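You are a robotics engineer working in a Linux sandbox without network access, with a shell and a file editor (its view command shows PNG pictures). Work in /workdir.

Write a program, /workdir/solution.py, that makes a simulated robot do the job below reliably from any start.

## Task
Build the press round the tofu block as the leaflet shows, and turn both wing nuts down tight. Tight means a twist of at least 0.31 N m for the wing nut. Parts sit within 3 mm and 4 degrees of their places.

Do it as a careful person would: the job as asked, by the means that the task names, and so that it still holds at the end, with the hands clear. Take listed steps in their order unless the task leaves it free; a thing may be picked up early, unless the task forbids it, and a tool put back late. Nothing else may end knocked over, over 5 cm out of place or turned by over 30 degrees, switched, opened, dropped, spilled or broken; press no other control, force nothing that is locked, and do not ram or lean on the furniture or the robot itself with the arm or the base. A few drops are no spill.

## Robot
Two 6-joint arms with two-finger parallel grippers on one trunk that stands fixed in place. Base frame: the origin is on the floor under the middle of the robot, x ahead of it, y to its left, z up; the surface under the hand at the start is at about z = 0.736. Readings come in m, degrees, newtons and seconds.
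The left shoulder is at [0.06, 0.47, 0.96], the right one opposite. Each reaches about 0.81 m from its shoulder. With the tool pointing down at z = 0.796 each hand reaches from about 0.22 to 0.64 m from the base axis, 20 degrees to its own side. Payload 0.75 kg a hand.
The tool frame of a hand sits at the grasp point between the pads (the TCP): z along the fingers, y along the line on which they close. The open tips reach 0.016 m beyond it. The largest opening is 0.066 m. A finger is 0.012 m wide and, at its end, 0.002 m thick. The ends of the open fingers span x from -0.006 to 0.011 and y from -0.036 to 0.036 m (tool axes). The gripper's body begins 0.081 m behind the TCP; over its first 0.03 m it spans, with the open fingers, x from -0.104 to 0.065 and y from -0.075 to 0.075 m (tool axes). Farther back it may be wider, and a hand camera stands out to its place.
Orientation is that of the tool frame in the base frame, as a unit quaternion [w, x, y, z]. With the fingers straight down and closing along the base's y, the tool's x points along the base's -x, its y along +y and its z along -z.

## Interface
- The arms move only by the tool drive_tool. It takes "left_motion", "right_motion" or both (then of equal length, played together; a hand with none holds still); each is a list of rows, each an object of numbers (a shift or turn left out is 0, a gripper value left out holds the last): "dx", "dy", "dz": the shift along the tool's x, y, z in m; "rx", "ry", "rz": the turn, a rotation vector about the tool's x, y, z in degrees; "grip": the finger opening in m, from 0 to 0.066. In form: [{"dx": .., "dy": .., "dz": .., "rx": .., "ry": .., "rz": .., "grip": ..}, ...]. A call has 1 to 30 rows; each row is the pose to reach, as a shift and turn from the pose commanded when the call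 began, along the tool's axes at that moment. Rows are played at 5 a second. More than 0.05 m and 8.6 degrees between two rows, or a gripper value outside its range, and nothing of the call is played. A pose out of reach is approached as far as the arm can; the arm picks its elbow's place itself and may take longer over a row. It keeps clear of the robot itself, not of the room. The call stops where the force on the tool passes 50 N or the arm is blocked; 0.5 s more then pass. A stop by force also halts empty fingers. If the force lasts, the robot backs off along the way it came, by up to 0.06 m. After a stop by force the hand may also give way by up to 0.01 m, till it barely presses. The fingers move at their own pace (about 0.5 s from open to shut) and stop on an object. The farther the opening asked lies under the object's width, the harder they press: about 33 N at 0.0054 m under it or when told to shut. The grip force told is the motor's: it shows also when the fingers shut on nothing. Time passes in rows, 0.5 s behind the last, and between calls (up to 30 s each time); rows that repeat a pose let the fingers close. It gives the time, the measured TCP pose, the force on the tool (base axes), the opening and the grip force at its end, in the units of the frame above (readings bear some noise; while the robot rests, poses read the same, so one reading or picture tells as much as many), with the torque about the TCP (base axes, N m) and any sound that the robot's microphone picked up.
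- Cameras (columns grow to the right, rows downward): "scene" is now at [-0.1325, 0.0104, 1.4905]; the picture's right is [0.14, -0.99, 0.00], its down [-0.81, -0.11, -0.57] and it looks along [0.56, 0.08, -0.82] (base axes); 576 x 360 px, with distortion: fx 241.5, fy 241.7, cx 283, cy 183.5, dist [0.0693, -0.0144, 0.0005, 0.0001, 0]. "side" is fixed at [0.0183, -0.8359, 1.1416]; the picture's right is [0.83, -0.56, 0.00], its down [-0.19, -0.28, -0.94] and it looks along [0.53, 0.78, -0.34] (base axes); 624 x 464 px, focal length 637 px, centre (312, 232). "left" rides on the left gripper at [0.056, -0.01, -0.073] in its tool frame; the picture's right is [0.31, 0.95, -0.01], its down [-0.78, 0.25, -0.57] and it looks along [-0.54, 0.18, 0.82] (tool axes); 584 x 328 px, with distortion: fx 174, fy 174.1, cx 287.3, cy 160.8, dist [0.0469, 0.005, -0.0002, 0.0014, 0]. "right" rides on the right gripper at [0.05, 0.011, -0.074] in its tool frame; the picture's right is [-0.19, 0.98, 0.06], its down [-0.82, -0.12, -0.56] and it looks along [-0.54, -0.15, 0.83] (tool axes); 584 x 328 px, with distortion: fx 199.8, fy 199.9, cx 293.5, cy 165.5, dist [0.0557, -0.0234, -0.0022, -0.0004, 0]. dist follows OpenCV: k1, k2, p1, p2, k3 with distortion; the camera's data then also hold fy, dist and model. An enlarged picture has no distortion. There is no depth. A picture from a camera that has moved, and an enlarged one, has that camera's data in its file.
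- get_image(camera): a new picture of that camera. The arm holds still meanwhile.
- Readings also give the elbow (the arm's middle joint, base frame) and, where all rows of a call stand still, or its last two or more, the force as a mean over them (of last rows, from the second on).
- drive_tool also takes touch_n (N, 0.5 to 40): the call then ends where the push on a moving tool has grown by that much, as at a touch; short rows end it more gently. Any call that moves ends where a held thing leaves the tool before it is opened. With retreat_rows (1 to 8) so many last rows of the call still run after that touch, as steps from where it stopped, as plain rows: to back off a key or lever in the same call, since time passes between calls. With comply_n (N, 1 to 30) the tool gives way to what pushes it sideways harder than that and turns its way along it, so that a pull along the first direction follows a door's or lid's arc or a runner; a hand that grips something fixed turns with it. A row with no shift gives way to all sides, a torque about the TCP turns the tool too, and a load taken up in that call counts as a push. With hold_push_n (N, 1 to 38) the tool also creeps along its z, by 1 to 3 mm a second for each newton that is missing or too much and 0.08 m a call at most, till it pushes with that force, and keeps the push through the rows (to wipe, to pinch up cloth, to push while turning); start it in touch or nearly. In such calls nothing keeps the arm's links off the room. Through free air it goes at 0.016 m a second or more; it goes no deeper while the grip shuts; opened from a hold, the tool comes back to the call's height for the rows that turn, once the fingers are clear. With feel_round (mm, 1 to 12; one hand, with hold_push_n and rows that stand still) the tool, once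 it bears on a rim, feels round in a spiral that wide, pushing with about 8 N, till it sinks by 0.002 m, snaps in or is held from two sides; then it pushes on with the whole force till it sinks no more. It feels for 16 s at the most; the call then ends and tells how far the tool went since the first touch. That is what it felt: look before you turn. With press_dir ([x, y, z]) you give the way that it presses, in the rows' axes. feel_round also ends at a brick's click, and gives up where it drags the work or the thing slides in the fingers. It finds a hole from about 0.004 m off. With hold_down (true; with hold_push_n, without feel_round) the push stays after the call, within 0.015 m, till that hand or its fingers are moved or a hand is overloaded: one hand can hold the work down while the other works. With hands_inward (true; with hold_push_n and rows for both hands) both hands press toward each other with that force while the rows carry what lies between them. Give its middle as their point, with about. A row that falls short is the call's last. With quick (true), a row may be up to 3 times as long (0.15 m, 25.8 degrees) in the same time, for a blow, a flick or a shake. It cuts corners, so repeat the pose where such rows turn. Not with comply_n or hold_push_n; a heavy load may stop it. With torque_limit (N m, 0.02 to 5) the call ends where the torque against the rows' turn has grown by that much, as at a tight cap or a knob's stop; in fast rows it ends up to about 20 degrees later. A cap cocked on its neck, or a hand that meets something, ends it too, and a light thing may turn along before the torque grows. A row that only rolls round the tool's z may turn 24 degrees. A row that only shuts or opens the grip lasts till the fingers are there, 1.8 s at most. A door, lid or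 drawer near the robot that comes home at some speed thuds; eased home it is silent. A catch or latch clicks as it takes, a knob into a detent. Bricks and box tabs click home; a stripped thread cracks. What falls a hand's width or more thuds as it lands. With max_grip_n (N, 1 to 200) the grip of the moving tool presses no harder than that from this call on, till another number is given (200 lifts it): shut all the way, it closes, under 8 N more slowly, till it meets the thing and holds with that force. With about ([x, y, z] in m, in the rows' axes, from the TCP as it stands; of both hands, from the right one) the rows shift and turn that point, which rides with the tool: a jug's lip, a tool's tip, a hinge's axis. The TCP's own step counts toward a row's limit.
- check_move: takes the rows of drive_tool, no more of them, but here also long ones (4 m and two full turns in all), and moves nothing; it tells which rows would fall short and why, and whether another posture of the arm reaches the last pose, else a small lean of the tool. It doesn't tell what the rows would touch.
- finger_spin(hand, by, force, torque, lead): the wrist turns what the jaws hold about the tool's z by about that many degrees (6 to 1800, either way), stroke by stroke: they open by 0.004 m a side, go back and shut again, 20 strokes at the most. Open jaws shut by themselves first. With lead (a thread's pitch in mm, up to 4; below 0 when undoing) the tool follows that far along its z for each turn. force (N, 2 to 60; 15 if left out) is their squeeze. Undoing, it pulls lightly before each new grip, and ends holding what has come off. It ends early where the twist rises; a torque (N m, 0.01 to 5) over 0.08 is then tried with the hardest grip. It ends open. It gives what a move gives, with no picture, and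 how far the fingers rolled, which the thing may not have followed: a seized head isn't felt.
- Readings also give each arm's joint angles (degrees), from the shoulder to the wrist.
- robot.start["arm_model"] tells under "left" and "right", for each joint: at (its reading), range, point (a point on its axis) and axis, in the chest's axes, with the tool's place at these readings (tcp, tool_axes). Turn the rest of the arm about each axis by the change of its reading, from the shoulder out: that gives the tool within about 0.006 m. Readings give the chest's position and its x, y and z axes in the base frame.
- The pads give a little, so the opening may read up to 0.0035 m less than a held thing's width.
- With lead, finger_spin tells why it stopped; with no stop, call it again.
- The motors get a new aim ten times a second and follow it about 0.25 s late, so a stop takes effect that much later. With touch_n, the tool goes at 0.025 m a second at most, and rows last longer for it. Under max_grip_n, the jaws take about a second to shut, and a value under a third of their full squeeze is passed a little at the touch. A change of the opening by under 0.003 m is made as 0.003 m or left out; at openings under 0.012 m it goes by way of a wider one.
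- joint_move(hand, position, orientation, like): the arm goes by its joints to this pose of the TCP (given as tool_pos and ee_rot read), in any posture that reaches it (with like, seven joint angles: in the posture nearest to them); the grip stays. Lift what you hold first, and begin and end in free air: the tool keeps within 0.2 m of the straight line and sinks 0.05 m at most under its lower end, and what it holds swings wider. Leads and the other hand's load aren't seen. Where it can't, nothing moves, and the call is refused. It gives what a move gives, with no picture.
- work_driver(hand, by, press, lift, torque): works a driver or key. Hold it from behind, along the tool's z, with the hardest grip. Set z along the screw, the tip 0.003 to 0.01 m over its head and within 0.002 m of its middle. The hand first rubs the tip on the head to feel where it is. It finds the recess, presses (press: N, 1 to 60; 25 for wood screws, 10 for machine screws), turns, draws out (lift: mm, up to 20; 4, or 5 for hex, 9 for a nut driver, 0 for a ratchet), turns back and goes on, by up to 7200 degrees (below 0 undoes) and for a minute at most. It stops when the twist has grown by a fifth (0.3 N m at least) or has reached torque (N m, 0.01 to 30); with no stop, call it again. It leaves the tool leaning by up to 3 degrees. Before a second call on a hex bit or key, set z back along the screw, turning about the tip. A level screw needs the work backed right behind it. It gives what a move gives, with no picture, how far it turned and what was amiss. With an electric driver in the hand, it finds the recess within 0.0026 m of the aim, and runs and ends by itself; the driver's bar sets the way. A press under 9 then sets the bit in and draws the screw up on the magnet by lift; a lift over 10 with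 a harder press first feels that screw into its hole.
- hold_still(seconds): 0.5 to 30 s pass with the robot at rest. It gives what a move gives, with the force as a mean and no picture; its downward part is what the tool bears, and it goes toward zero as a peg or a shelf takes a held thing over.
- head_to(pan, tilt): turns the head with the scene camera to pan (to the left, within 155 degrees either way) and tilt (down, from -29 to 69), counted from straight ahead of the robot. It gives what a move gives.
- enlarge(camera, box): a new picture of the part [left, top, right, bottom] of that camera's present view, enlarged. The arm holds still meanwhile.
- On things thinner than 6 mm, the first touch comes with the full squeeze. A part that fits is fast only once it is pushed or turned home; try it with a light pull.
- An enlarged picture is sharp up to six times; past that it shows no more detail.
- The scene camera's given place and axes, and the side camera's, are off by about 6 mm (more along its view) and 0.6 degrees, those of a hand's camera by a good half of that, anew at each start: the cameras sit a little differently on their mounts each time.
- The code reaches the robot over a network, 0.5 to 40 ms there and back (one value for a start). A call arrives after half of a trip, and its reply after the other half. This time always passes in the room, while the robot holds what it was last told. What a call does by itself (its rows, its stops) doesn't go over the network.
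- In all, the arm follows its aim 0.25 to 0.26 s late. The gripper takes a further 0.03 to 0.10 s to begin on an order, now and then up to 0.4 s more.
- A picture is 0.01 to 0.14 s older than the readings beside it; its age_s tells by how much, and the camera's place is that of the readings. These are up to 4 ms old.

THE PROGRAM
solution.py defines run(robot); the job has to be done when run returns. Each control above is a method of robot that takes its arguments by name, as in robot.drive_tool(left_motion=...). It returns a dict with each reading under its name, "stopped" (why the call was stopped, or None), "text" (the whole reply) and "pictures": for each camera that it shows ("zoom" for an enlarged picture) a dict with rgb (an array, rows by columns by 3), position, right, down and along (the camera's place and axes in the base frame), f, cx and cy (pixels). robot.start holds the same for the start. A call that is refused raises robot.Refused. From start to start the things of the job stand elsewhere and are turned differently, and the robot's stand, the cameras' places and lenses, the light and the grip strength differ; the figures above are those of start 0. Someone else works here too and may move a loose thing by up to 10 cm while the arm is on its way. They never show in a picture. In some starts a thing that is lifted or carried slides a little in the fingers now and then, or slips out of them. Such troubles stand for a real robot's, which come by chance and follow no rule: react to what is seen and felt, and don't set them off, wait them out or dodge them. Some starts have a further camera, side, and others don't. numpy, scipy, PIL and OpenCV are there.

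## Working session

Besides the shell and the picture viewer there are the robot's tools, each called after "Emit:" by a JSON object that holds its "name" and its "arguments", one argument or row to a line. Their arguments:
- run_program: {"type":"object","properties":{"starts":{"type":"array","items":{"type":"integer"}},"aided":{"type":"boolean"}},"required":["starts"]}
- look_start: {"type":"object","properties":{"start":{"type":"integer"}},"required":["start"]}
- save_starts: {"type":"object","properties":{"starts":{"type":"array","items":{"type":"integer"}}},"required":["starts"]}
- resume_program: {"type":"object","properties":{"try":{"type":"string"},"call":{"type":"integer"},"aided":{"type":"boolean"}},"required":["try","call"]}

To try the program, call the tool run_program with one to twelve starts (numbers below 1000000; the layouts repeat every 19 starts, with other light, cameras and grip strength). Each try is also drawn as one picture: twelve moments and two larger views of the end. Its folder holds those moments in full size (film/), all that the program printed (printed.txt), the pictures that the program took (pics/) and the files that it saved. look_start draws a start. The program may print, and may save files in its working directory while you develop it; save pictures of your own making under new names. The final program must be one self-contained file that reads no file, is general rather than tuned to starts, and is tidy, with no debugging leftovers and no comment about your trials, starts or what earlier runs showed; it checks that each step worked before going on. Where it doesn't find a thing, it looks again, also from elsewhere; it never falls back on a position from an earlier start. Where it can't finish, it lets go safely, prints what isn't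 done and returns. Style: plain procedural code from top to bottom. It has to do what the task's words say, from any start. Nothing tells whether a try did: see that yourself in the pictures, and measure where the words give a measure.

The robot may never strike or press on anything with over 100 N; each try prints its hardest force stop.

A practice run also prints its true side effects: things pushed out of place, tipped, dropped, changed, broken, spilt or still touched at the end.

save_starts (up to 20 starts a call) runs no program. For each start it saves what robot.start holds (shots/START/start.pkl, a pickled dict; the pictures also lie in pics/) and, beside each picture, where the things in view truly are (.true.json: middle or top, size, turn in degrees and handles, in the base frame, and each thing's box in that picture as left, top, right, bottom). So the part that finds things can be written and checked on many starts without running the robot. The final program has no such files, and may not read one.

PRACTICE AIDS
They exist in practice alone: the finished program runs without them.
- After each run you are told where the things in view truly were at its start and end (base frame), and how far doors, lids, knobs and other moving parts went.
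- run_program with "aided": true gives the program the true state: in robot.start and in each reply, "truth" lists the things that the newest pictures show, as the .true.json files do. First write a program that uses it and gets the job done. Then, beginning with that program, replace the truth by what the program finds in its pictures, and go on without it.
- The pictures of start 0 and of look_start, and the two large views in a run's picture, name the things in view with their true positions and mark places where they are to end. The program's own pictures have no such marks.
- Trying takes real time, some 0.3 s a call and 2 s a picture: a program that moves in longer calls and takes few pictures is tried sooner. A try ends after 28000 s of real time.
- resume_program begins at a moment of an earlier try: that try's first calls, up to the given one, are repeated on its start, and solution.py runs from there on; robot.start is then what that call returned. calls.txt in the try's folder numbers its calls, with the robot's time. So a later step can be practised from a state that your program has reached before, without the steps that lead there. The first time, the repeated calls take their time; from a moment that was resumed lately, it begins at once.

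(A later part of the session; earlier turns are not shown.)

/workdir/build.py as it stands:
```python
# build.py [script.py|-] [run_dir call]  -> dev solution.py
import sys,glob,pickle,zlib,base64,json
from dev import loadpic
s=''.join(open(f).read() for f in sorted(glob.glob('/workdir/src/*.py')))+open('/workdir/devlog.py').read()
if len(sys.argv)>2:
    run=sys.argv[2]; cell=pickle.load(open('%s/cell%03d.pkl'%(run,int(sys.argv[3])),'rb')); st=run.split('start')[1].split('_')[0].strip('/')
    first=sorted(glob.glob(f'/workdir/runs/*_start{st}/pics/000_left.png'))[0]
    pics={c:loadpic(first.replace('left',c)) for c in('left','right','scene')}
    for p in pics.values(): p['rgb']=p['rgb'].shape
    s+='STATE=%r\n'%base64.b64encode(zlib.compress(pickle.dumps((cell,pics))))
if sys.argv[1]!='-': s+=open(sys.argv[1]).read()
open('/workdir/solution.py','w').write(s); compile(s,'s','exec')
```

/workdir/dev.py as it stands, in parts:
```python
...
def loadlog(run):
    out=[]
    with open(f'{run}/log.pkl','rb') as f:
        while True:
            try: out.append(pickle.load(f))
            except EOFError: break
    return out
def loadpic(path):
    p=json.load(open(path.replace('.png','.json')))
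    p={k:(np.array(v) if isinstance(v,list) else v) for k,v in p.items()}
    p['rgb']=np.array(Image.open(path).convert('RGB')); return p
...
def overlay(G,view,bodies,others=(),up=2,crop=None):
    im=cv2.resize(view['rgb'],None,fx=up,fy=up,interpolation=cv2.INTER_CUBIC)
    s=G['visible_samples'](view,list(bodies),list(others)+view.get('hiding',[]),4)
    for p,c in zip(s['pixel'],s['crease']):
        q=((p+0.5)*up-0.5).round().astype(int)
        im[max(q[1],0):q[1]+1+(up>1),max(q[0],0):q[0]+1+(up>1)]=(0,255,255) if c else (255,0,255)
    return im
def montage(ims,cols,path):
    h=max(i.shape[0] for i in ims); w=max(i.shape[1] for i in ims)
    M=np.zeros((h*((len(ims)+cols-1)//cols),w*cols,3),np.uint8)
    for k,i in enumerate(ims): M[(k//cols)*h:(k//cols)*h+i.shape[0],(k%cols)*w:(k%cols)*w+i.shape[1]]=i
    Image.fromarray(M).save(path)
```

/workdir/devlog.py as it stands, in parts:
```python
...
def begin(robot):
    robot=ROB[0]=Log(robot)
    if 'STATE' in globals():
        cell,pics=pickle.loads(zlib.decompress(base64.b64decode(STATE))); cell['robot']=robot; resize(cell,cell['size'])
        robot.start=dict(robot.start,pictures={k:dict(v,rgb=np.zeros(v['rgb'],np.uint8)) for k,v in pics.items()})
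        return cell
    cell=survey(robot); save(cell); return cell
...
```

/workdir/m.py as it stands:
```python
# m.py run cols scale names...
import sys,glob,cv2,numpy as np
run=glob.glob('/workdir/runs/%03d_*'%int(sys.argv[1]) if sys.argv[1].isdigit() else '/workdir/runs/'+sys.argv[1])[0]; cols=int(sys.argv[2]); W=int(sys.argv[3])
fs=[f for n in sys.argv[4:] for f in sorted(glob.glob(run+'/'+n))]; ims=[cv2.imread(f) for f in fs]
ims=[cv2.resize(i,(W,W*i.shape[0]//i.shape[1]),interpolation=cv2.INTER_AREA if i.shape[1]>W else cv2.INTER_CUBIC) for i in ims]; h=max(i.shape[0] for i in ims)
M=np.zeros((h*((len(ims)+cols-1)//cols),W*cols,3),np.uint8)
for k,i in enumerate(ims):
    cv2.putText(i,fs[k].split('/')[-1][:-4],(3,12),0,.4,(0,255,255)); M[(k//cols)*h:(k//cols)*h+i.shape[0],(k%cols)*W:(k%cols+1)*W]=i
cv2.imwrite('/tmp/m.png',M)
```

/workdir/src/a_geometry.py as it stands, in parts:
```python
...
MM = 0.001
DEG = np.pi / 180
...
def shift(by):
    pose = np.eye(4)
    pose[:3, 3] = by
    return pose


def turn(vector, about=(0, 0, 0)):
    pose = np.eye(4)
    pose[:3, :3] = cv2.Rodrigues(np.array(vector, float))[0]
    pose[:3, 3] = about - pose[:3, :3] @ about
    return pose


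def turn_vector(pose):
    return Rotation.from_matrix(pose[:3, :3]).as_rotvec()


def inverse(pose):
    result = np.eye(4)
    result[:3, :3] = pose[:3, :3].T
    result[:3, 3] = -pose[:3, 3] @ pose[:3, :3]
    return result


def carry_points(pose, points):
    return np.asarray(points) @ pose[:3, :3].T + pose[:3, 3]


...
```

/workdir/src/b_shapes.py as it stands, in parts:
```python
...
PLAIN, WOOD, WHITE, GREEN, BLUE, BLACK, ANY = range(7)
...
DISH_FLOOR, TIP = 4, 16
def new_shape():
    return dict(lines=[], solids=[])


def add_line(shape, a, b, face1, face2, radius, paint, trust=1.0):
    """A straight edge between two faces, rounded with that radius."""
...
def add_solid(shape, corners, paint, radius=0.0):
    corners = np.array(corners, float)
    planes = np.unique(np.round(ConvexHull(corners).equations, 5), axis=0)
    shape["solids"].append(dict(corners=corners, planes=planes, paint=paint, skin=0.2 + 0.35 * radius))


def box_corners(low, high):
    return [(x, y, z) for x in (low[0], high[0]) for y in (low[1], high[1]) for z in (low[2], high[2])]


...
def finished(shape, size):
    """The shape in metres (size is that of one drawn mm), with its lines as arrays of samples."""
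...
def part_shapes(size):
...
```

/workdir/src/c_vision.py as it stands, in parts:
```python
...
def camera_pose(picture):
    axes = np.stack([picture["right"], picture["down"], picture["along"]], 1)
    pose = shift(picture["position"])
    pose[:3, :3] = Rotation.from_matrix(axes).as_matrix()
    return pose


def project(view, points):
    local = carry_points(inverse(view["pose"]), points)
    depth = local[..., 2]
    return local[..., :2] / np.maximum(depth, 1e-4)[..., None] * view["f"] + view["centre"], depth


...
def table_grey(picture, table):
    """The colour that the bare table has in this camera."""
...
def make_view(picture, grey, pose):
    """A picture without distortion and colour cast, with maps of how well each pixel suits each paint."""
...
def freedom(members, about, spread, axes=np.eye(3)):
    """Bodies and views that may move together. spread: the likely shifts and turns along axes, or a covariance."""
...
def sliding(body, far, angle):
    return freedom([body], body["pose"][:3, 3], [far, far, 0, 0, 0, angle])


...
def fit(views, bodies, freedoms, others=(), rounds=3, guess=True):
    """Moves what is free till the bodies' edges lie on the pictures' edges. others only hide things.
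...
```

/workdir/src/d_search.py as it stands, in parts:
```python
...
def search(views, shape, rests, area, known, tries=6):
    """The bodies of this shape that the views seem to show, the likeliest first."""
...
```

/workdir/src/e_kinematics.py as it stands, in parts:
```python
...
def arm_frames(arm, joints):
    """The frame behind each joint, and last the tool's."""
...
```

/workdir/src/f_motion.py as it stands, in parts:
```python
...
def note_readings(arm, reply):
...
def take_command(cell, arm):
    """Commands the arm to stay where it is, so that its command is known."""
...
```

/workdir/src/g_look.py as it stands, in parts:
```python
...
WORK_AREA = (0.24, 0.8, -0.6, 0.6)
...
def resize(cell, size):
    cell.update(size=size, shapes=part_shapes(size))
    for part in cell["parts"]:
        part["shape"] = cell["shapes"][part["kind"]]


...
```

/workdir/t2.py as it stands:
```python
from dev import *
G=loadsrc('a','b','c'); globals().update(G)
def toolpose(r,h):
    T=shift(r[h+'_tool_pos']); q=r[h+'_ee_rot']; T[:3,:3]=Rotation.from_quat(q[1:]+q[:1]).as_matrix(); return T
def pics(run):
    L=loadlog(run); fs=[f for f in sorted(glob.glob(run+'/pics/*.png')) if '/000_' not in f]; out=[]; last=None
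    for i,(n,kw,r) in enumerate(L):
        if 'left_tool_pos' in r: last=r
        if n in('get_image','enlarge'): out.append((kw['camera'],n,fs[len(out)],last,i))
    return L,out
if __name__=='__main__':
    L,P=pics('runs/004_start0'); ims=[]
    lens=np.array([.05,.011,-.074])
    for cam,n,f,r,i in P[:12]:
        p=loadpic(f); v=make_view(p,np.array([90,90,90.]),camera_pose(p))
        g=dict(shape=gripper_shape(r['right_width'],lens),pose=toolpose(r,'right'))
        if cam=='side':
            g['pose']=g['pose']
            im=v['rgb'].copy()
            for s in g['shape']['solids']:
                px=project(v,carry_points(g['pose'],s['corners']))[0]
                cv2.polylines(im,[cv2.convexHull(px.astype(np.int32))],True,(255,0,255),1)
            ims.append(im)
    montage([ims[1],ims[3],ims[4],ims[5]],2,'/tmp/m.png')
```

```bash
cd /workdir && python -c "
from dev import *
L=loadlog('runs/013_start4')
for n in (144,):
    print(L[n][2]['text']); print([k for k in L[n][2]])
    for w in L[n][1]['left_motion']: print({k:round(v,5) for k,v in w.items()})
for w in L[143][1]['left_motion']: print([round(v*(1000 if k[0]=='d' else 1),1) for k,v in w.items()])
"; sed -n '141,147p' runs/013_start4/calls.txt | cut -c1-200
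```

```text
time: 332.9
left_tool_pos: [0.2687, -0.0418, 0.7947]
left_ee_rot: [0.151, 0.686, 0.695, 0.156]
left_contact_force: [-0.5, 0.0, 0.8]
left_ft_torque: [0.05, -0.03, 0.1]
left_width: 0.0116
left_gripper_force: 33.4
left_joint angles: [76.4, 48.2, 0.0, 69.7, -28.7, 59.8, 1.3]
left_elbow: [0.122, 0.2142, 1.1159]
left hand out of reach, approached as far as the arm can: row 3 (row 3: the arm would meet the robot's body; short by 0.004 m and 0.0 degrees)
right_tool_pos: [0.2615, -0.6207, 1.0184]
right_ee_rot: [0.005, 0.001, 1.0, -0.003]
right_contact_force: [2.7, -1.7, 0.7]
right_ft_torque: [-0.03, -0.05, 0.03]
right_width: 0.0571
right_gripper_force: 0.0
right_joint angles: [-36.8, -20.1, 0.0, 118.5, 0.0, 81.0, -36.7]
right_elbow: [0.0221, -0.4419, 1.2619]
left joints allow a turn about the tool's z of: [0.0, -160.0]
chest position: [0.0001, 0.0001, 0.9602]
chest axes: [[1.0, 0.0, 0.0], [0.0, 1.0, 0.0], [0.0, 0.0, 1.0]]
head pan, tilt: [0.1, 50.0]
['stopped', 'text', 'time', 'left_tool_pos', 'left_ee_rot', 'left_contact_force', 'left_ft_torque', 'left_width', 'left_gripper_force', 'left_joint angles', 'left_elbow', 'left hand out of reach, approached as far as the arm can', 'right_tool_pos', 'right_ee_rot', 'right_contact_force', 'right_ft_torque', 'right_width', 'right_gripper_force', 'right_joint angles', 'right_elbow', "left joints allow a turn about the tool's z of", 'chest position', 'chest axes', 'head pan, tilt', 'pictures']
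{'dx': 0.00845, 'dy': -0.00483, 'dz': 0.01499, 'rx': 0.63847, 'ry': 2.17314, 'rz': 0.85461, 'grip': 0.0}
{'dx': 0.00921, 'dy': -0.00488, 'dz': 0.01677, 'rx': 0.64602, 'ry': 2.33744, 'rz': 1.00512, 'grip': 0.0}
{'dx': 0.00998, 'dy': -0.00493, 'dz': 0.01854, 'rx': 0.65428, 'ry': 2.50163, 'rz': 1.15568, 'grip': 0.0}
{'dx': 0.01037, 'dy': -0.00496, 'dz': 0.01943, 'rx': 0.65867, 'ry': 2.58369, 'rz': 1.23098, 'grip': 0.0}
{'dx': 0.01037, 'dy': -0.00496, 'dz': 0.01943, 'rx': 0.65867, 'ry': 2.58369, 'rz': 1.23098, 'grip': 0.0}
{'dx': 0.01037, 'dy': -0.00496, 'dz': 0.01943, 'rx': 0.65867, 'ry': 2.58369, 'rz': 1.23098, 'grip': 0.0}
[5.0, 4.0, 2.2, 0.2, 0.7, -1.3, 0.0]
[5.2, 4.2, 3.4, -0.0, 0.7, -1.2, 0.0]
[-1.1, 6.6, -13.6, -0.4, -1.2, -1.3, 0.0]
[-1.1, -0.2, -2.1, -0.1, -0.1, -0.2, 0.0]
[0.3, 6.1, 0.9, -0.1, 0.2, -0.8, 0.0]
[-0.4, 13.7, -10.4, -0.5, -0.9, -1.1, 0.0]
[1.3, 13.7, -10.3, -0.5, -0.9, -1.9, 0.0]
[-0.2, 7.3, -13.3, -0.4, -1.1, -1.3, 0.0]
[0.7, -0.4, -2.2, -0.1, -0.1, -0.9, 0.0]
[-0.8, -0.9, -2.4, -0.1, -0.1, -0.2, 0.0]
[0.2, 5.3, 0.5, -0.1, 0.2, -0.8, 0.0]
[-0.2, 6.8, 1.2, -0.1, 0.1, -0.8, 0.0]
[-2.4, 7.4, -13.4, -0.5, -1.1, -1.3, 0.0]
[-1.9, 7.1, -13.5, -0.5, -1.1, -1.3, 0.0]
[-1.9, 7.1, -13.5, -0.5, -1.1, -1.3, 0.0]
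[-1.9, 7.1, -13.5, -0.5, -1.1, -1.3, 0.0]
141 326.8 s drive_tool
142 328.1 s drive_tool
143 331.8 s drive_tool
144 332.9 s drive_tool
145 337.6 s drive_tool
146 339.6 s drive_tool
147 339.6 s get_image
```

```bash
cd /workdir && cat > /tmp/s.py <<'EOF'
def run(robot):
    cell=begin(robot); robot=cell['robot']
    arm=cell['arms'][0]; take_command(cell,arm)
    o=inverse(arm_frames(arm,arm['command'])[-1])
    import re
    for y,lean,spin,tilt in ((0.0,0,0,0),(0.0,0,90,0),(0.0,0,180,0),(0.0,25,90,0),(0.0,12,90,0),(0,-25,90,0),(0.2,0,0,0),(0.2,25,90,0),(0.45,0,0,0)):
        out=[]
        for x in (0.2,0.23,0.25,0.26,0.27,0.28,0.29,0.3):
            rows=[]
            for z in np.arange(0.90,0.745,-0.006):
                P=shift((x,y,z))@turn(-Y*lean*DEG)@turn(Z*spin*DEG)@turn(Y*np.pi); s=o@P
                rows.append(dict(zip(("dx", "dy", "dz", "rx", "ry", "rz"),np.r_[s[:3,3],turn_vector(s)/DEG].tolist())))
            r=robot.check_move(left_motion=rows)
            if x==0.2 and y==0 and spin==0: print(r['text'][:500])
            m=re.search(r"row (\d+): ([^;]*);",r['text'])
            out.append((x,round(0.9-0.006*(int(m.group(1))-1),3),m.group(2)[-6:]) if m else (x,))
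        print(y,lean,spin,out)
EOF
python build.py /tmp/s.py runs/013_start4 197; python m.py 13 2 700 'look076_*' 'look083_*'
```

```text
(no output)
```

Emit:
{"name": "resume_program", "arguments": {
  "try": "013_start4",
  "call": 197
}}

```text
start 4: the program ran to its end; ended at 424 s after 73 calls; force stops 0; side effects: none; picture: runs/014_start4/film.png
truly, at the start (base frame, m): press base middle [0.491, -0.061, 0.813], turned -93.0 degrees; tofu block middle [0.642, -0.031, 0.765], turned 88.0 degrees; narrow side board middle [0.466, 0.24, 0.751], turned -112.0 degrees; narrow side board middle [0.513, 0.21, 0.751], turned -95.0 degrees; wide end board middle [0.564, -0.236, 0.761], turned 4.0 degrees; wide end board middle [0.568, -0.28, 0.761], turned 6.0 degrees; wide side board middle [0.568, 0.262, 0.761], turned -84.0 degrees; wide side board middle [0.631, 0.193, 0.761], turned -78.0 degrees; narrow end board middle [0.552, -0.323, 0.751], turned -2.0 degrees; narrow end board middle [0.489, -0.383, 0.751], turned -48.0 degrees; pressing plate middle [0.737, -0.262, 0.758], turned -89.0 degrees; cross bar middle [0.687, 0.246, 0.75], turned -89.0 degrees; press collar middle [0.643, 0.395, 0.745], turned -65.0 degrees; press collar middle [0.485, 0.42, 0.745], turned -80.0 degrees; wing nut middle [0.57, -0.411, 0.751], turned -38.0 degrees; wing nut middle [0.671, -0.285, 0.751], turned -39.0 degrees
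truly, at the end (base frame, m): press base middle [0.319, -0.031, 0.813], turned -89.0 degrees; tofu block middle [0.32, -0.03, 0.789], turned 92.0 degrees; narrow side board middle [0.355, -0.029, 0.774], turned -89.0 degrees; narrow side board middle [0.281, -0.037, 0.774], turned -88.0 degrees; wide end board middle [0.564, -0.236, 0.761], turned 4.0 degrees; wide end board middle [0.568, -0.28, 0.761], turned 6.0 degrees; wide side board middle [0.568, 0.262, 0.761], turned -84.0 degrees; wide side board middle [0.631, 0.193, 0.761], turned -78.0 degrees; narrow end board middle [0.552, -0.323, 0.751], turned -2.0 degrees; narrow end board middle [0.489, -0.383, 0.751], turned -48.0 degrees; pressing plate middle [0.737, -0.262, 0.758], turned -89.0 degrees; cross bar middle [0.687, 0.246, 0.75], turned -89.0 degrees; press collar middle [0.643, 0.395, 0.745], turned -65.0 degrees; press collar middle [0.485, 0.42, 0.745], turned -80.0 degrees; wing nut middle [0.57, -0.411, 0.751], turned -38.0 degrees; wing nut middle [0.671, -0.285, 0.751], turned -39.0 degrees
left hand would fall short: row 19, 20, 21, 22, 23, 24, 25, 26 (row 19: the arm would meet the robot's body; short by 0.004 m and 0.0 degrees; no clear posture reaches the last pose from here; it does with the tool turned by [0.0, 30.0, 0.0] degrees about the base axes)
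0.0 0 0 [(0.2, 0.792, 's body'), (0.23, 0.762, 's body'), (0.25,), (0.26,), (0.27,), (0.28,), (0.29,), (0.3,)]
0.0 0 90 [(0.2, 0.9, 'ulder)'), (0.23, 0.9, 'ulder)'), (0.25, 0.9, 'ulder)'), (0.26, 0.9, 'ulder)'), (0.27, 0.9, 'ulder)'), (0.28, 0.9, 'ulder)'), (0.29, 0.9, 'ulder)'), (0.3, 0.9, 'ulder)')]
0.0 0 180 [(0.2, 0.792, 's body'), (0.23,), (0.25,), (0.26,), (0.27,), (0.28,), (0.29,), (0.3,)]
0.0 25 90 [(0.2, 0.828, 's body'), (0.23, 0.9, 'ulder)'), (0.25, 0.9, 'ulder)'), (0.26, 0.9, 'ulder)'), (0.27, 0.9, 'ulder)'), (0.28, 0.9, 'ulder)'), (0.29, 0.9, 'ulder)'), (0.3, 0.9, 'ulder)')]
0.0 12 90 [(0.2, 0.9, 'ulder)'), (0.23, 0.9, 'ulder)'), (0.25, 0.9, 'ulder)'), (0.26, 0.9, 'ulder)'), (0.27, 0.9, 'ulder)'), (0.28, 0.9, 'ulder)'), (0.29, 0.9, 'ulder)'), (0.3, 0.9, 'ulder)')]
0 -25 90 [(0.2, 0.9, 'ulder)'), (0.23, 0.9, 'ulder)'), (0.25, 0.9, 'ulder)'), (0.26, 0.9, 'ulder)'), (0.27, 0.9, 'ulder)'), (0.28, 0.9, 'ulder)'), (0.29, 0.9, 'ulder)'), (0.3, 0.9, 'ulder)')]
0.2 0 0 [(0.2, 0.792, 's body'), (0.23, 0.762, 's body'), (0.25,), (0.26,), (0.27,), (0.28,), (0.29,), (0.3,)]
0.2 25 90 [(0.2, 0.828, 's body'), (0.23, 0.798, 's body'), (0.25, 0.9, 'ulder)'), (0.26, 0.9, 'ulder)'), (0.27, 0.9, 'ulder)'), (0.28, 0.9, 'ulder)'), (0.29, 0.9, 'ulder)'), (0.3, 0.9, 'ulder)')]
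0.45 0 0 [(0.2, 0.834, 's body'), (0.23, 0.792, 's body'), (0.25,), (0.26,), (0.27,), (0.28,), (0.29,), (0.3,)]
```

View /tmp/m.png

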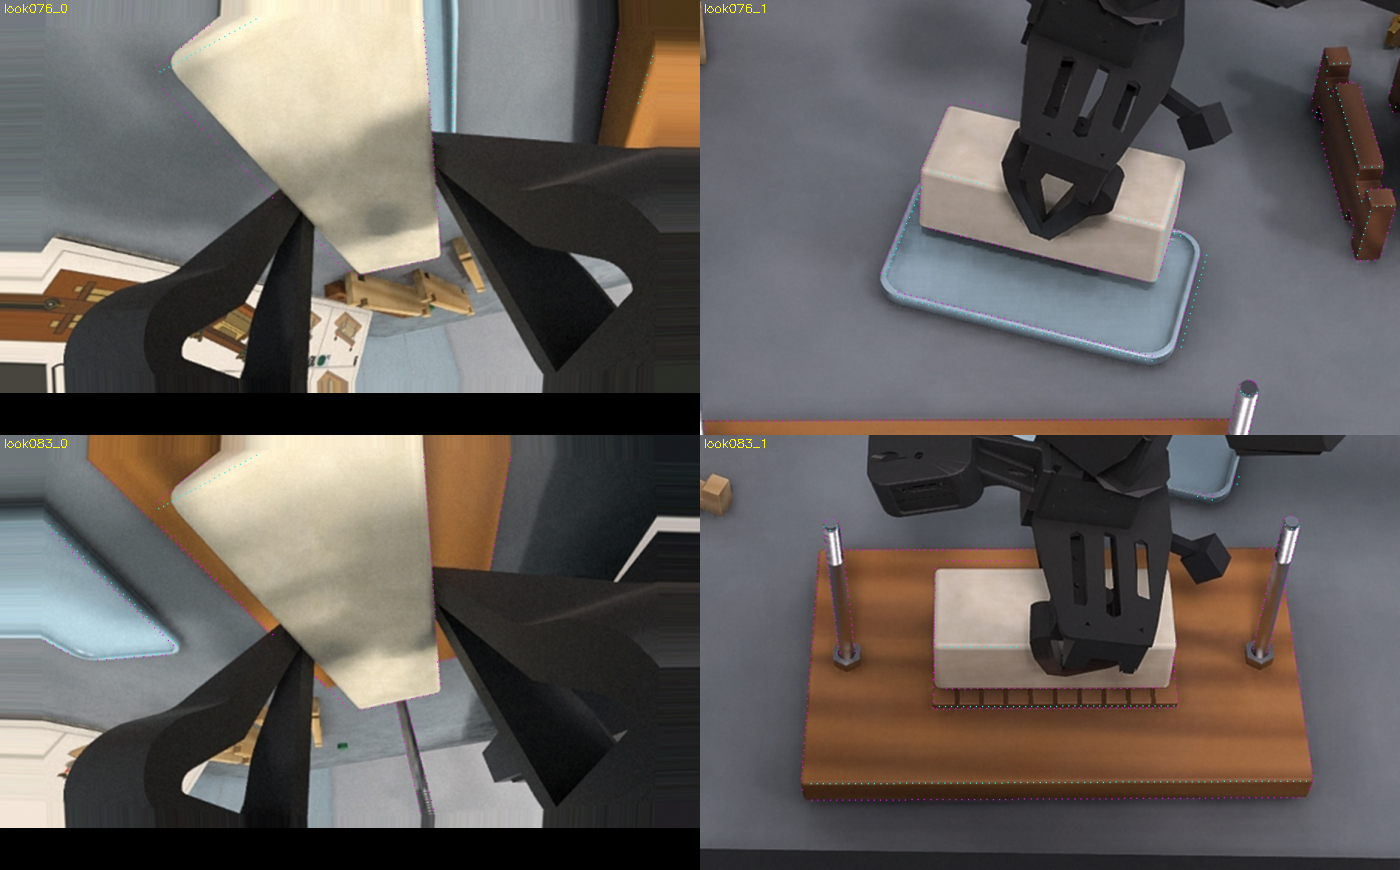

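```bash
cd /workdir && cat > /tmp/s.py <<'EOF'
def run(robot):
    cell=begin(robot); robot=cell['robot']
    arm=cell['arms'][0]; note_readings(arm,robot.hold_still(seconds=0.5)); take_command(cell,arm)
    P0=arm_frames(arm,arm['command'])[-1]; o=inverse(P0); print(P0[:3,3].round(4).tolist())
    import re
    for grip in (0,0.02):
      for lean in (0,6,12,25):
        out=[]
        for x in (0.25,0.26,0.27,0.28,0.29,0.3,0.31):
            rows=[]
            for z in np.arange(0.83,0.745,-0.003):
                P=shift(np.r_[x,0,z]-P0[:3,3])@turn(Y*lean*DEG,P0[:3,3])@P0; s=o@P
                rows.append(dict(zip(("dx", "dy", "dz", "rx", "ry", "rz","grip"),np.r_[s[:3,3],turn_vector(s)/DEG,grip].tolist())))
            r=robot.check_move(left_motion=rows)
            m=re.search(r"row (\d+): ([^;]*);",r['text'])
            out.append((x,round(0.83-0.003*(int(m.group(1))-1),3),m.group(2)[-4:]) if m else (x,))
        print(grip,25-lean,out)
EOF
python build.py /tmp/s.py runs/013_start4 197; cat t11.py; ls runs/013_start4/pics | head -60 | tr '\n' ' '
```

```text
from t2 import *
import time,sys
globals().update(loadsrc('a','b','c','d','e'))
COUNT={'tofu':1,'wide side':2,'plate':1,'narrow side':2,'bar':1,'wide end':2,'narrow end':2,'collar':2,'nut':2}
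for run in sys.argv[1:]:
    L,P=pics(run); st=L[0][2]; T=[r['truth'] for n,k,r in L if n=='enlarge'][0]
    SC=np.mean([t['size'][0]/n for t in T for k,n in(('press base',.244),('wide side board',.170),('wide end board',.106),('pressing plate',.119)) if t['name']==k]); z=T[0]['foot_top_z'][0]
    ps=[loadpic(f) for cam,n,f,r,i in P if n=='enlarge']; grey=table_grey(ps[0],z)
    sv=[make_view(p,grey,camera_pose(p)) for p in ps[1:]]
    t0=time.time(); area=(.26,.8,-.56,.56); best=None
    for sc in(.93,.98,1.03,1.08,1.13):
        for b in search(sv[1:2],part_shapes(sc)['base'],[shift(Z*z)],area,[],1):
            fit(sv,[b],[freedom([b],b['pose'][:3,3],[.02,.01,.02,0,0,.02])])
            e=sv[0]['pose'][:3,3]; k=(e[2]-z)/(e[2]-b['pose'][2,3]); b['scale']=sc*k; b['pose'][:3,3]=e+(b['pose'][:3,3]-e)*k
            if best is None or b['match']>best['match']: best=b
    shapes=part_shapes(best['scale']); best['shape']=shapes['base']; known=[best]
    print(run,'scale',SC,best['scale'],best['match'],time.time()-t0)
    for kind,n in COUNT.items():
        for i in range(n):
            F=search(sv,shapes[kind],[shift(Z*(z+.004*(kind=='tofu')))],area,known)
            def err(b): return min(length(b['pose'][:2,3]-t['centre'][:2]) for t in T if NAME[t['name']]==kind)/MM
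            print('  ',kind,' '.join('%.2f/%.2f/%.0f'%(b['merit'],b['match'],err(b)) for b in [F[0]]+[b for b in F if err(b)>err(F[0])+3][:1]),end=' |') #(time.time()-t0))
            known.append(F[0])
000_left.json 000_left.png 000_right.json 000_right.png 000_scene.json 000_scene.png 000_side.json 000_side.png 006_scene.json 006_scene.png 007_zoom.json 007_zoom.png 008_zoom.json 008_zoom.png 009_zoom.json 009_zoom.png 012_left.json 012_left.png 014_left.json 014_left.png 017_left.json 017_left.png 019_left.json 019_left.png 022_left.json 022_left.png 026_right.json 026_right.png 028_right.json 028_right.png 031_right.json 031_right.png 033_right.json 033_right.png 036_right.json 036_right.png 041_left.json 041_left.png 042_zoom.json 042_zoom.png 048_right.json 048_right.png 049_zoom.json 049_zoom.png 061_right.json 061_right.png 062_zoom.json 062_zoom.png 069_right.json 069_right.png 070_zoom.json 070_zoom.png 080_right.json 080_right.png 081_zoom.json 081_zoom.png 082_right.json 082_right.png 083_zoom.json 083_zoom.png 
```

Emit:
{"name": "resume_program", "arguments": {
  "try": "013_start4",
  "call": 133
}}

```text
start 4: the program ran to its end; ended at 322 s after 58 calls; force stops 0; side effects: tp low side is still touched; picture: runs/015_start4/film.png
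truly, at the start (base frame, m): press base middle [0.491, -0.061, 0.813], turned -93.0 degrees; tofu block middle [0.642, -0.031, 0.765], turned 88.0 degrees; narrow side board middle [0.466, 0.24, 0.751], turned -112.0 degrees; narrow side board middle [0.513, 0.21, 0.751], turned -95.0 degrees; wide end board middle [0.564, -0.236, 0.761], turned 4.0 degrees; wide end board middle [0.568, -0.28, 0.761], turned 6.0 degrees; wide side board middle [0.568, 0.262, 0.761], turned -84.0 degrees; wide side board middle [0.631, 0.193, 0.761], turned -78.0 degrees; narrow end board middle [0.552, -0.323, 0.751], turned -2.0 degrees; narrow end board middle [0.489, -0.383, 0.751], turned -48.0 degrees; pressing plate middle [0.737, -0.262, 0.758], turned -89.0 degrees; cross bar middle [0.687, 0.246, 0.75], turned -89.0 degrees; press collar middle [0.643, 0.395, 0.745], turned -65.0 degrees; press collar middle [0.485, 0.42, 0.745], turned -80.0 degrees; wing nut middle [0.57, -0.411, 0.751], turned -38.0 degrees; wing nut middle [0.671, -0.285, 0.751], turned -39.0 degrees
truly, at the end (base frame, m): press base middle [0.319, -0.031, 0.813], turned -89.0 degrees; tofu block middle [0.317, -0.03, 0.789], turned 91.0 degrees; narrow side board middle [0.355, -0.029, 0.774], turned -89.0 degrees; narrow side board middle [0.278, -0.028, 0.799], turned -89.0 degrees; wide end board middle [0.564, -0.236, 0.761], turned 4.0 degrees; wide end board middle [0.568, -0.28, 0.761], turned 6.0 degrees; wide side board middle [0.568, 0.262, 0.761], turned -84.0 degrees; wide side board middle [0.631, 0.193, 0.761], turned -78.0 degrees; narrow end board middle [0.552, -0.323, 0.751], turned -2.0 degrees; narrow end board middle [0.489, -0.383, 0.751], turned -48.0 degrees; pressing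 plate middle [0.737, -0.262, 0.758], turned -89.0 degrees; cross bar middle [0.687, 0.246, 0.75], turned -89.0 degrees; press collar middle [0.643, 0.395, 0.745], turned -65.0 degrees; press collar middle [0.485, 0.42, 0.745], turned -80.0 degrees; wing nut middle [0.57, -0.411, 0.751], turned -38.0 degrees; wing nut middle [0.671, -0.285, 0.751], turned -39.0 degrees
[0.2736, -0.039, 0.8216]
0 25 [(0.25, 0.797, 'body'), (0.26, 0.797, 'body'), (0.27, 0.797, 'body'), (0.28, 0.788, 'body'), (0.29,), (0.3,), (0.31,)]
0 19 [(0.25, 0.788, 'body'), (0.26, 0.788, 'body'), (0.27, 0.788, 'body'), (0.28, 0.761, 'body'), (0.29,), (0.3,), (0.31,)]
0 13 [(0.25, 0.779, 'body'), (0.26, 0.779, 'body'), (0.27, 0.764, 'body'), (0.28,), (0.29,), (0.3,), (0.31,)]
0 0 [(0.25, 0.758, 'body'), (0.26,), (0.27,), (0.28,), (0.29,), (0.3,), (0.31,)]
0.02 25 [(0.25, 0.797, 'body'), (0.26, 0.797, 'body'), (0.27, 0.797, 'body'), (0.28, 0.788, 'body'), (0.29,), (0.3,), (0.31,)]
0.02 19 [(0.25, 0.788, 'body'), (0.26, 0.788, 'body'), (0.27, 0.788, 'body'), (0.28, 0.761, 'body'), (0.29,), (0.3,), (0.31,)]
0.02 13 [(0.25, 0.779, 'body'), (0.26, 0.779, 'body'), (0.27, 0.764, 'body'), (0.28,), (0.29,), (0.3,), (0.31,)]
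0.02 0 [(0.25, 0.758, 'body'), (0.26,), (0.27,), (0.28,), (0.29,), (0.3,), (0.31,)]
```

```bash
cd /workdir && cat > t13.py <<'EOF'
from sim import *
import glob
def loadcell(run,n):
    c=pickle.load(open('%s/cell%03d.pkl'%(run,n),'rb')); resize(c,c['size']); return c
def dishvar(L,W,H,size):
    shape = new_shape()
    add_solid(shape, box_corners((-L+3, -W+3, 0), (L-3, W-3, DISH_FLOOR)), BLUE)
    for out, along, far, half in ((X, Y, L, W-10), (-X, Y, L, W-10), (Y, X, W, L-10), (-Y, X, W, L-10)):
        a, b = out * far + along * half, out * far - along * half
        add_line(shape, a + H * Z, b + H * Z, out, Z, 1.0, BLUE)
        add_line(shape, a - 2 * out, b - 2 * out, out, -Z, 1.0, BLUE, 0.5)
        add_line(shape, a + H * Z - 3 * out, b + H * Z - 3 * out, -out, Z, 0.5, BLUE, 0.5)
        add_solid(shape, box_corners(b - 3 * out - 5 * along, a + 5 * along + H * Z), BLUE)
    return finished(shape,size)
if __name__=='__main__':
  ims=[]
  for run in ['runs/009_start21','runs/009_start24','runs/009_start4','runs/009_start8','runs/007_start1','runs/008_start3']:
    L,P=pics(run); T=[r['truth'] for n,k,r in L if n=='enlarge'][0]
    SC=np.mean([t['size'][0]/n for t in T for k,n in(('press base',.244),('wide side board',.170),('wide end board',.106),('pressing plate',.119)) if t['name']==k]); z=T[0]['foot_top_z'][0]
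    ps=[loadpic(f) for cam,n,f,r,i in P if n=='enlarge']; grey=table_grey(ps[0],z)
    sv=[make_view(p,grey,camera_pose(p)) for p in ps[1:]]
    sh=part_shapes(SC*MM); tofu=search(sv[1:2],sh['tofu'],[shift(Z*(z+.004))],WORK_AREA,[])[0]; fit(sv[1:2],[tofu],[freedom([tofu],tofu['pose'][:3,3],[.003,.003,.003,0,0,.02])])
    res=[]
    for l in np.arange(66,80,1.):
        for w in np.arange(36,46,1.):
            d=dict(shape=dishvar(l,w,8,MM),pose=shift(-Z*.004)@tofu['pose']); fit(sv[1:2],[d],[sliding(d,8*MM,DEG)],[tofu]); res.append((d['match'],l,w,d))
    res.sort(key=lambda r:-r[0]); print(run,round(SC,3),T[1]['size'],[(round(r[0],2),r[1],r[2]) for r in res[:4]],(carry_points(inverse(res[0][3]['pose']),tofu['pose'][:3,3])/MM).round())
    im=overlay(globals(),sv[1],[res[0][3]],[tofu],4); c=(project(sv[1],tofu['pose'][:3,3])[0]*4).astype(int); ims.append(im[c[1]-170:c[1]+130,c[0]-290:c[0]+290])
  montage(ims,2,'/tmp/m.png')
EOF
python t13.py | sed 's/np.float64//g'
```

```text
runs/009_start21 0.964 [0.11, 0.048, 0.039] [(0.96, (73.0), (38.0)), (0.96, (73.0), (39.0)), (0.96, (74.0), (39.0)), (0.95, (73.0), (40.0))] [5. 6. 4.]
runs/009_start24 1.011 [0.115, 0.051, 0.041] [(1.0, (74.0), (44.0)), (1.0, (74.0), (36.0)), (1.0, (73.0), (43.0)), (1.0, (74.0), (43.0))] [ -2. -10.   4.]
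runs/009_start4 1.055 [0.12, 0.053, 0.042] [(0.98, (75.0), (36.0)), (0.97, (75.0), (37.0)), (0.97, (73.0), (38.0)), (0.97, (73.0), (42.0))] [  0. -19.   4.]
runs/009_start8 1.001 [0.114, 0.05, 0.04] [(0.94, (66.0), (43.0)), (0.94, (66.0), (44.0)), (0.93, (66.0), (41.0)), (0.93, (66.0), (40.0))] [15.  3.  4.]
runs/007_start1 1.083 [0.123, 0.054, 0.043] [(0.96, (79.0), (38.0)), (0.96, (79.0), (37.0)), (0.96, (78.0), (38.0)), (0.96, (79.0), (40.0))] [-2. -3.  4.]Traceback (most recent call last):
  File "/workdir/t13.py", line 18, in <module>
    L,P=pics(run); T=[r['truth'] for n,k,r in L if n=='enlarge'][0]
                     ~~~~~~~~~~~~~~~~~~~~~~~~~~~~~~~~~~~~~~~~~~~^^^
IndexError: list index out of range
```

View /tmp/m.png

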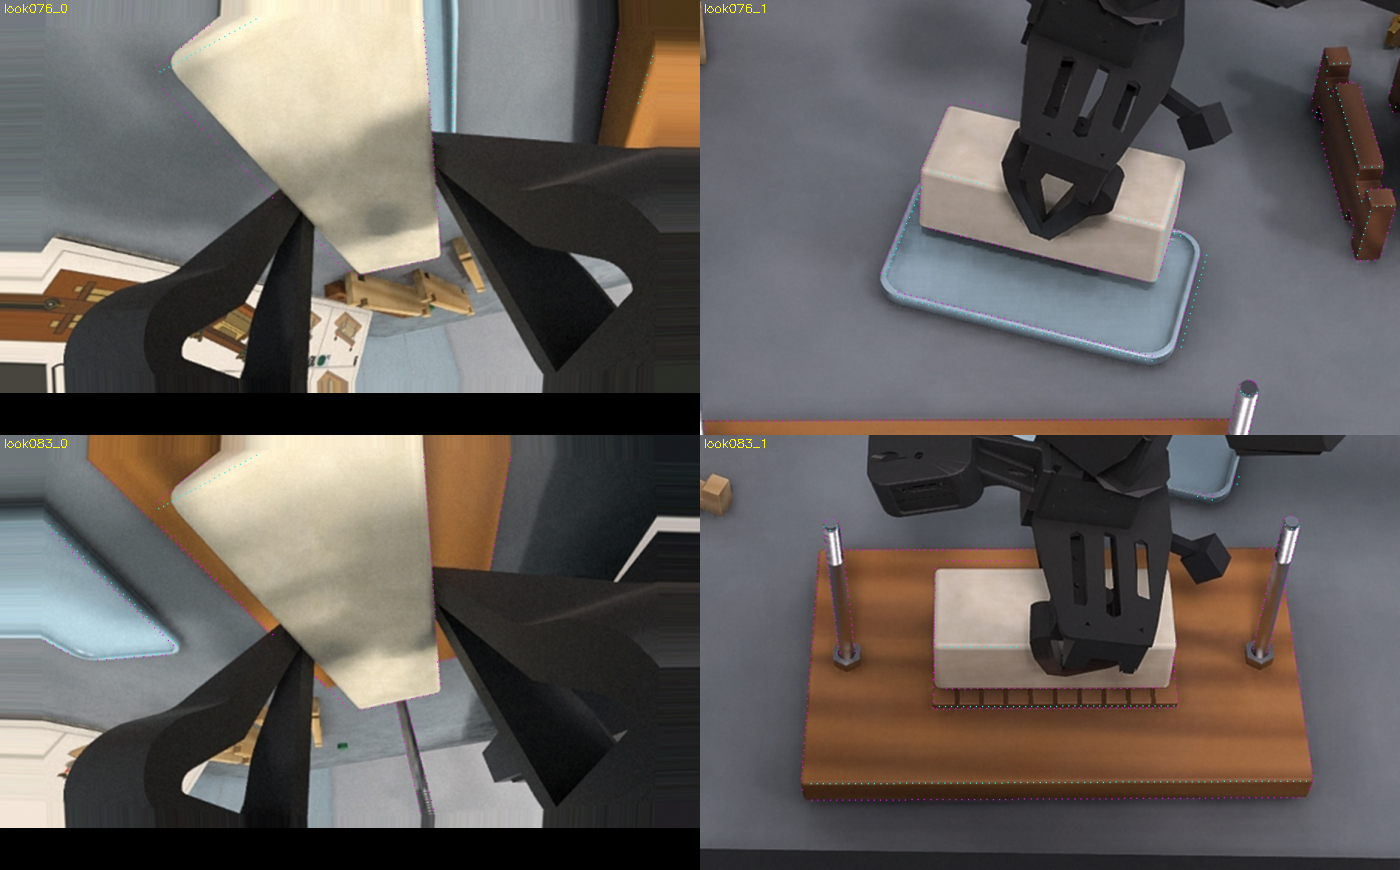

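```bash
cd /workdir && sed -i "s/,'runs\/008_start3'/,'runs\/007_start3'/; s/np.arange(66,80,1.)/[74]/; s/np.arange(36,46,1.)/[41]/" t13.py && python t13.py | sed 's/np.float64//g'
```

```text
runs/009_start21 0.964 [0.11, 0.048, 0.039] [(0.93, 74, 41)] [5. 7. 4.]
runs/009_start24 1.011 [0.115, 0.051, 0.041] [(0.99, 74, 41)] [ -2. -11.   4.]
runs/009_start4 1.055 [0.12, 0.053, 0.042] [(0.96, 74, 41)] [  0. -14.   4.]
runs/009_start8 1.001 [0.114, 0.05, 0.04] [(0.76, 74, 41)] [9. 1. 4.]
runs/007_start1 1.083 [0.123, 0.054, 0.043] [(0.93, 74, 41)] [-7. -3.  4.]
runs/007_start3 1.028 [0.117, 0.051, 0.041] [(0.99, 74, 41)] [-1. -0.  4.]
```

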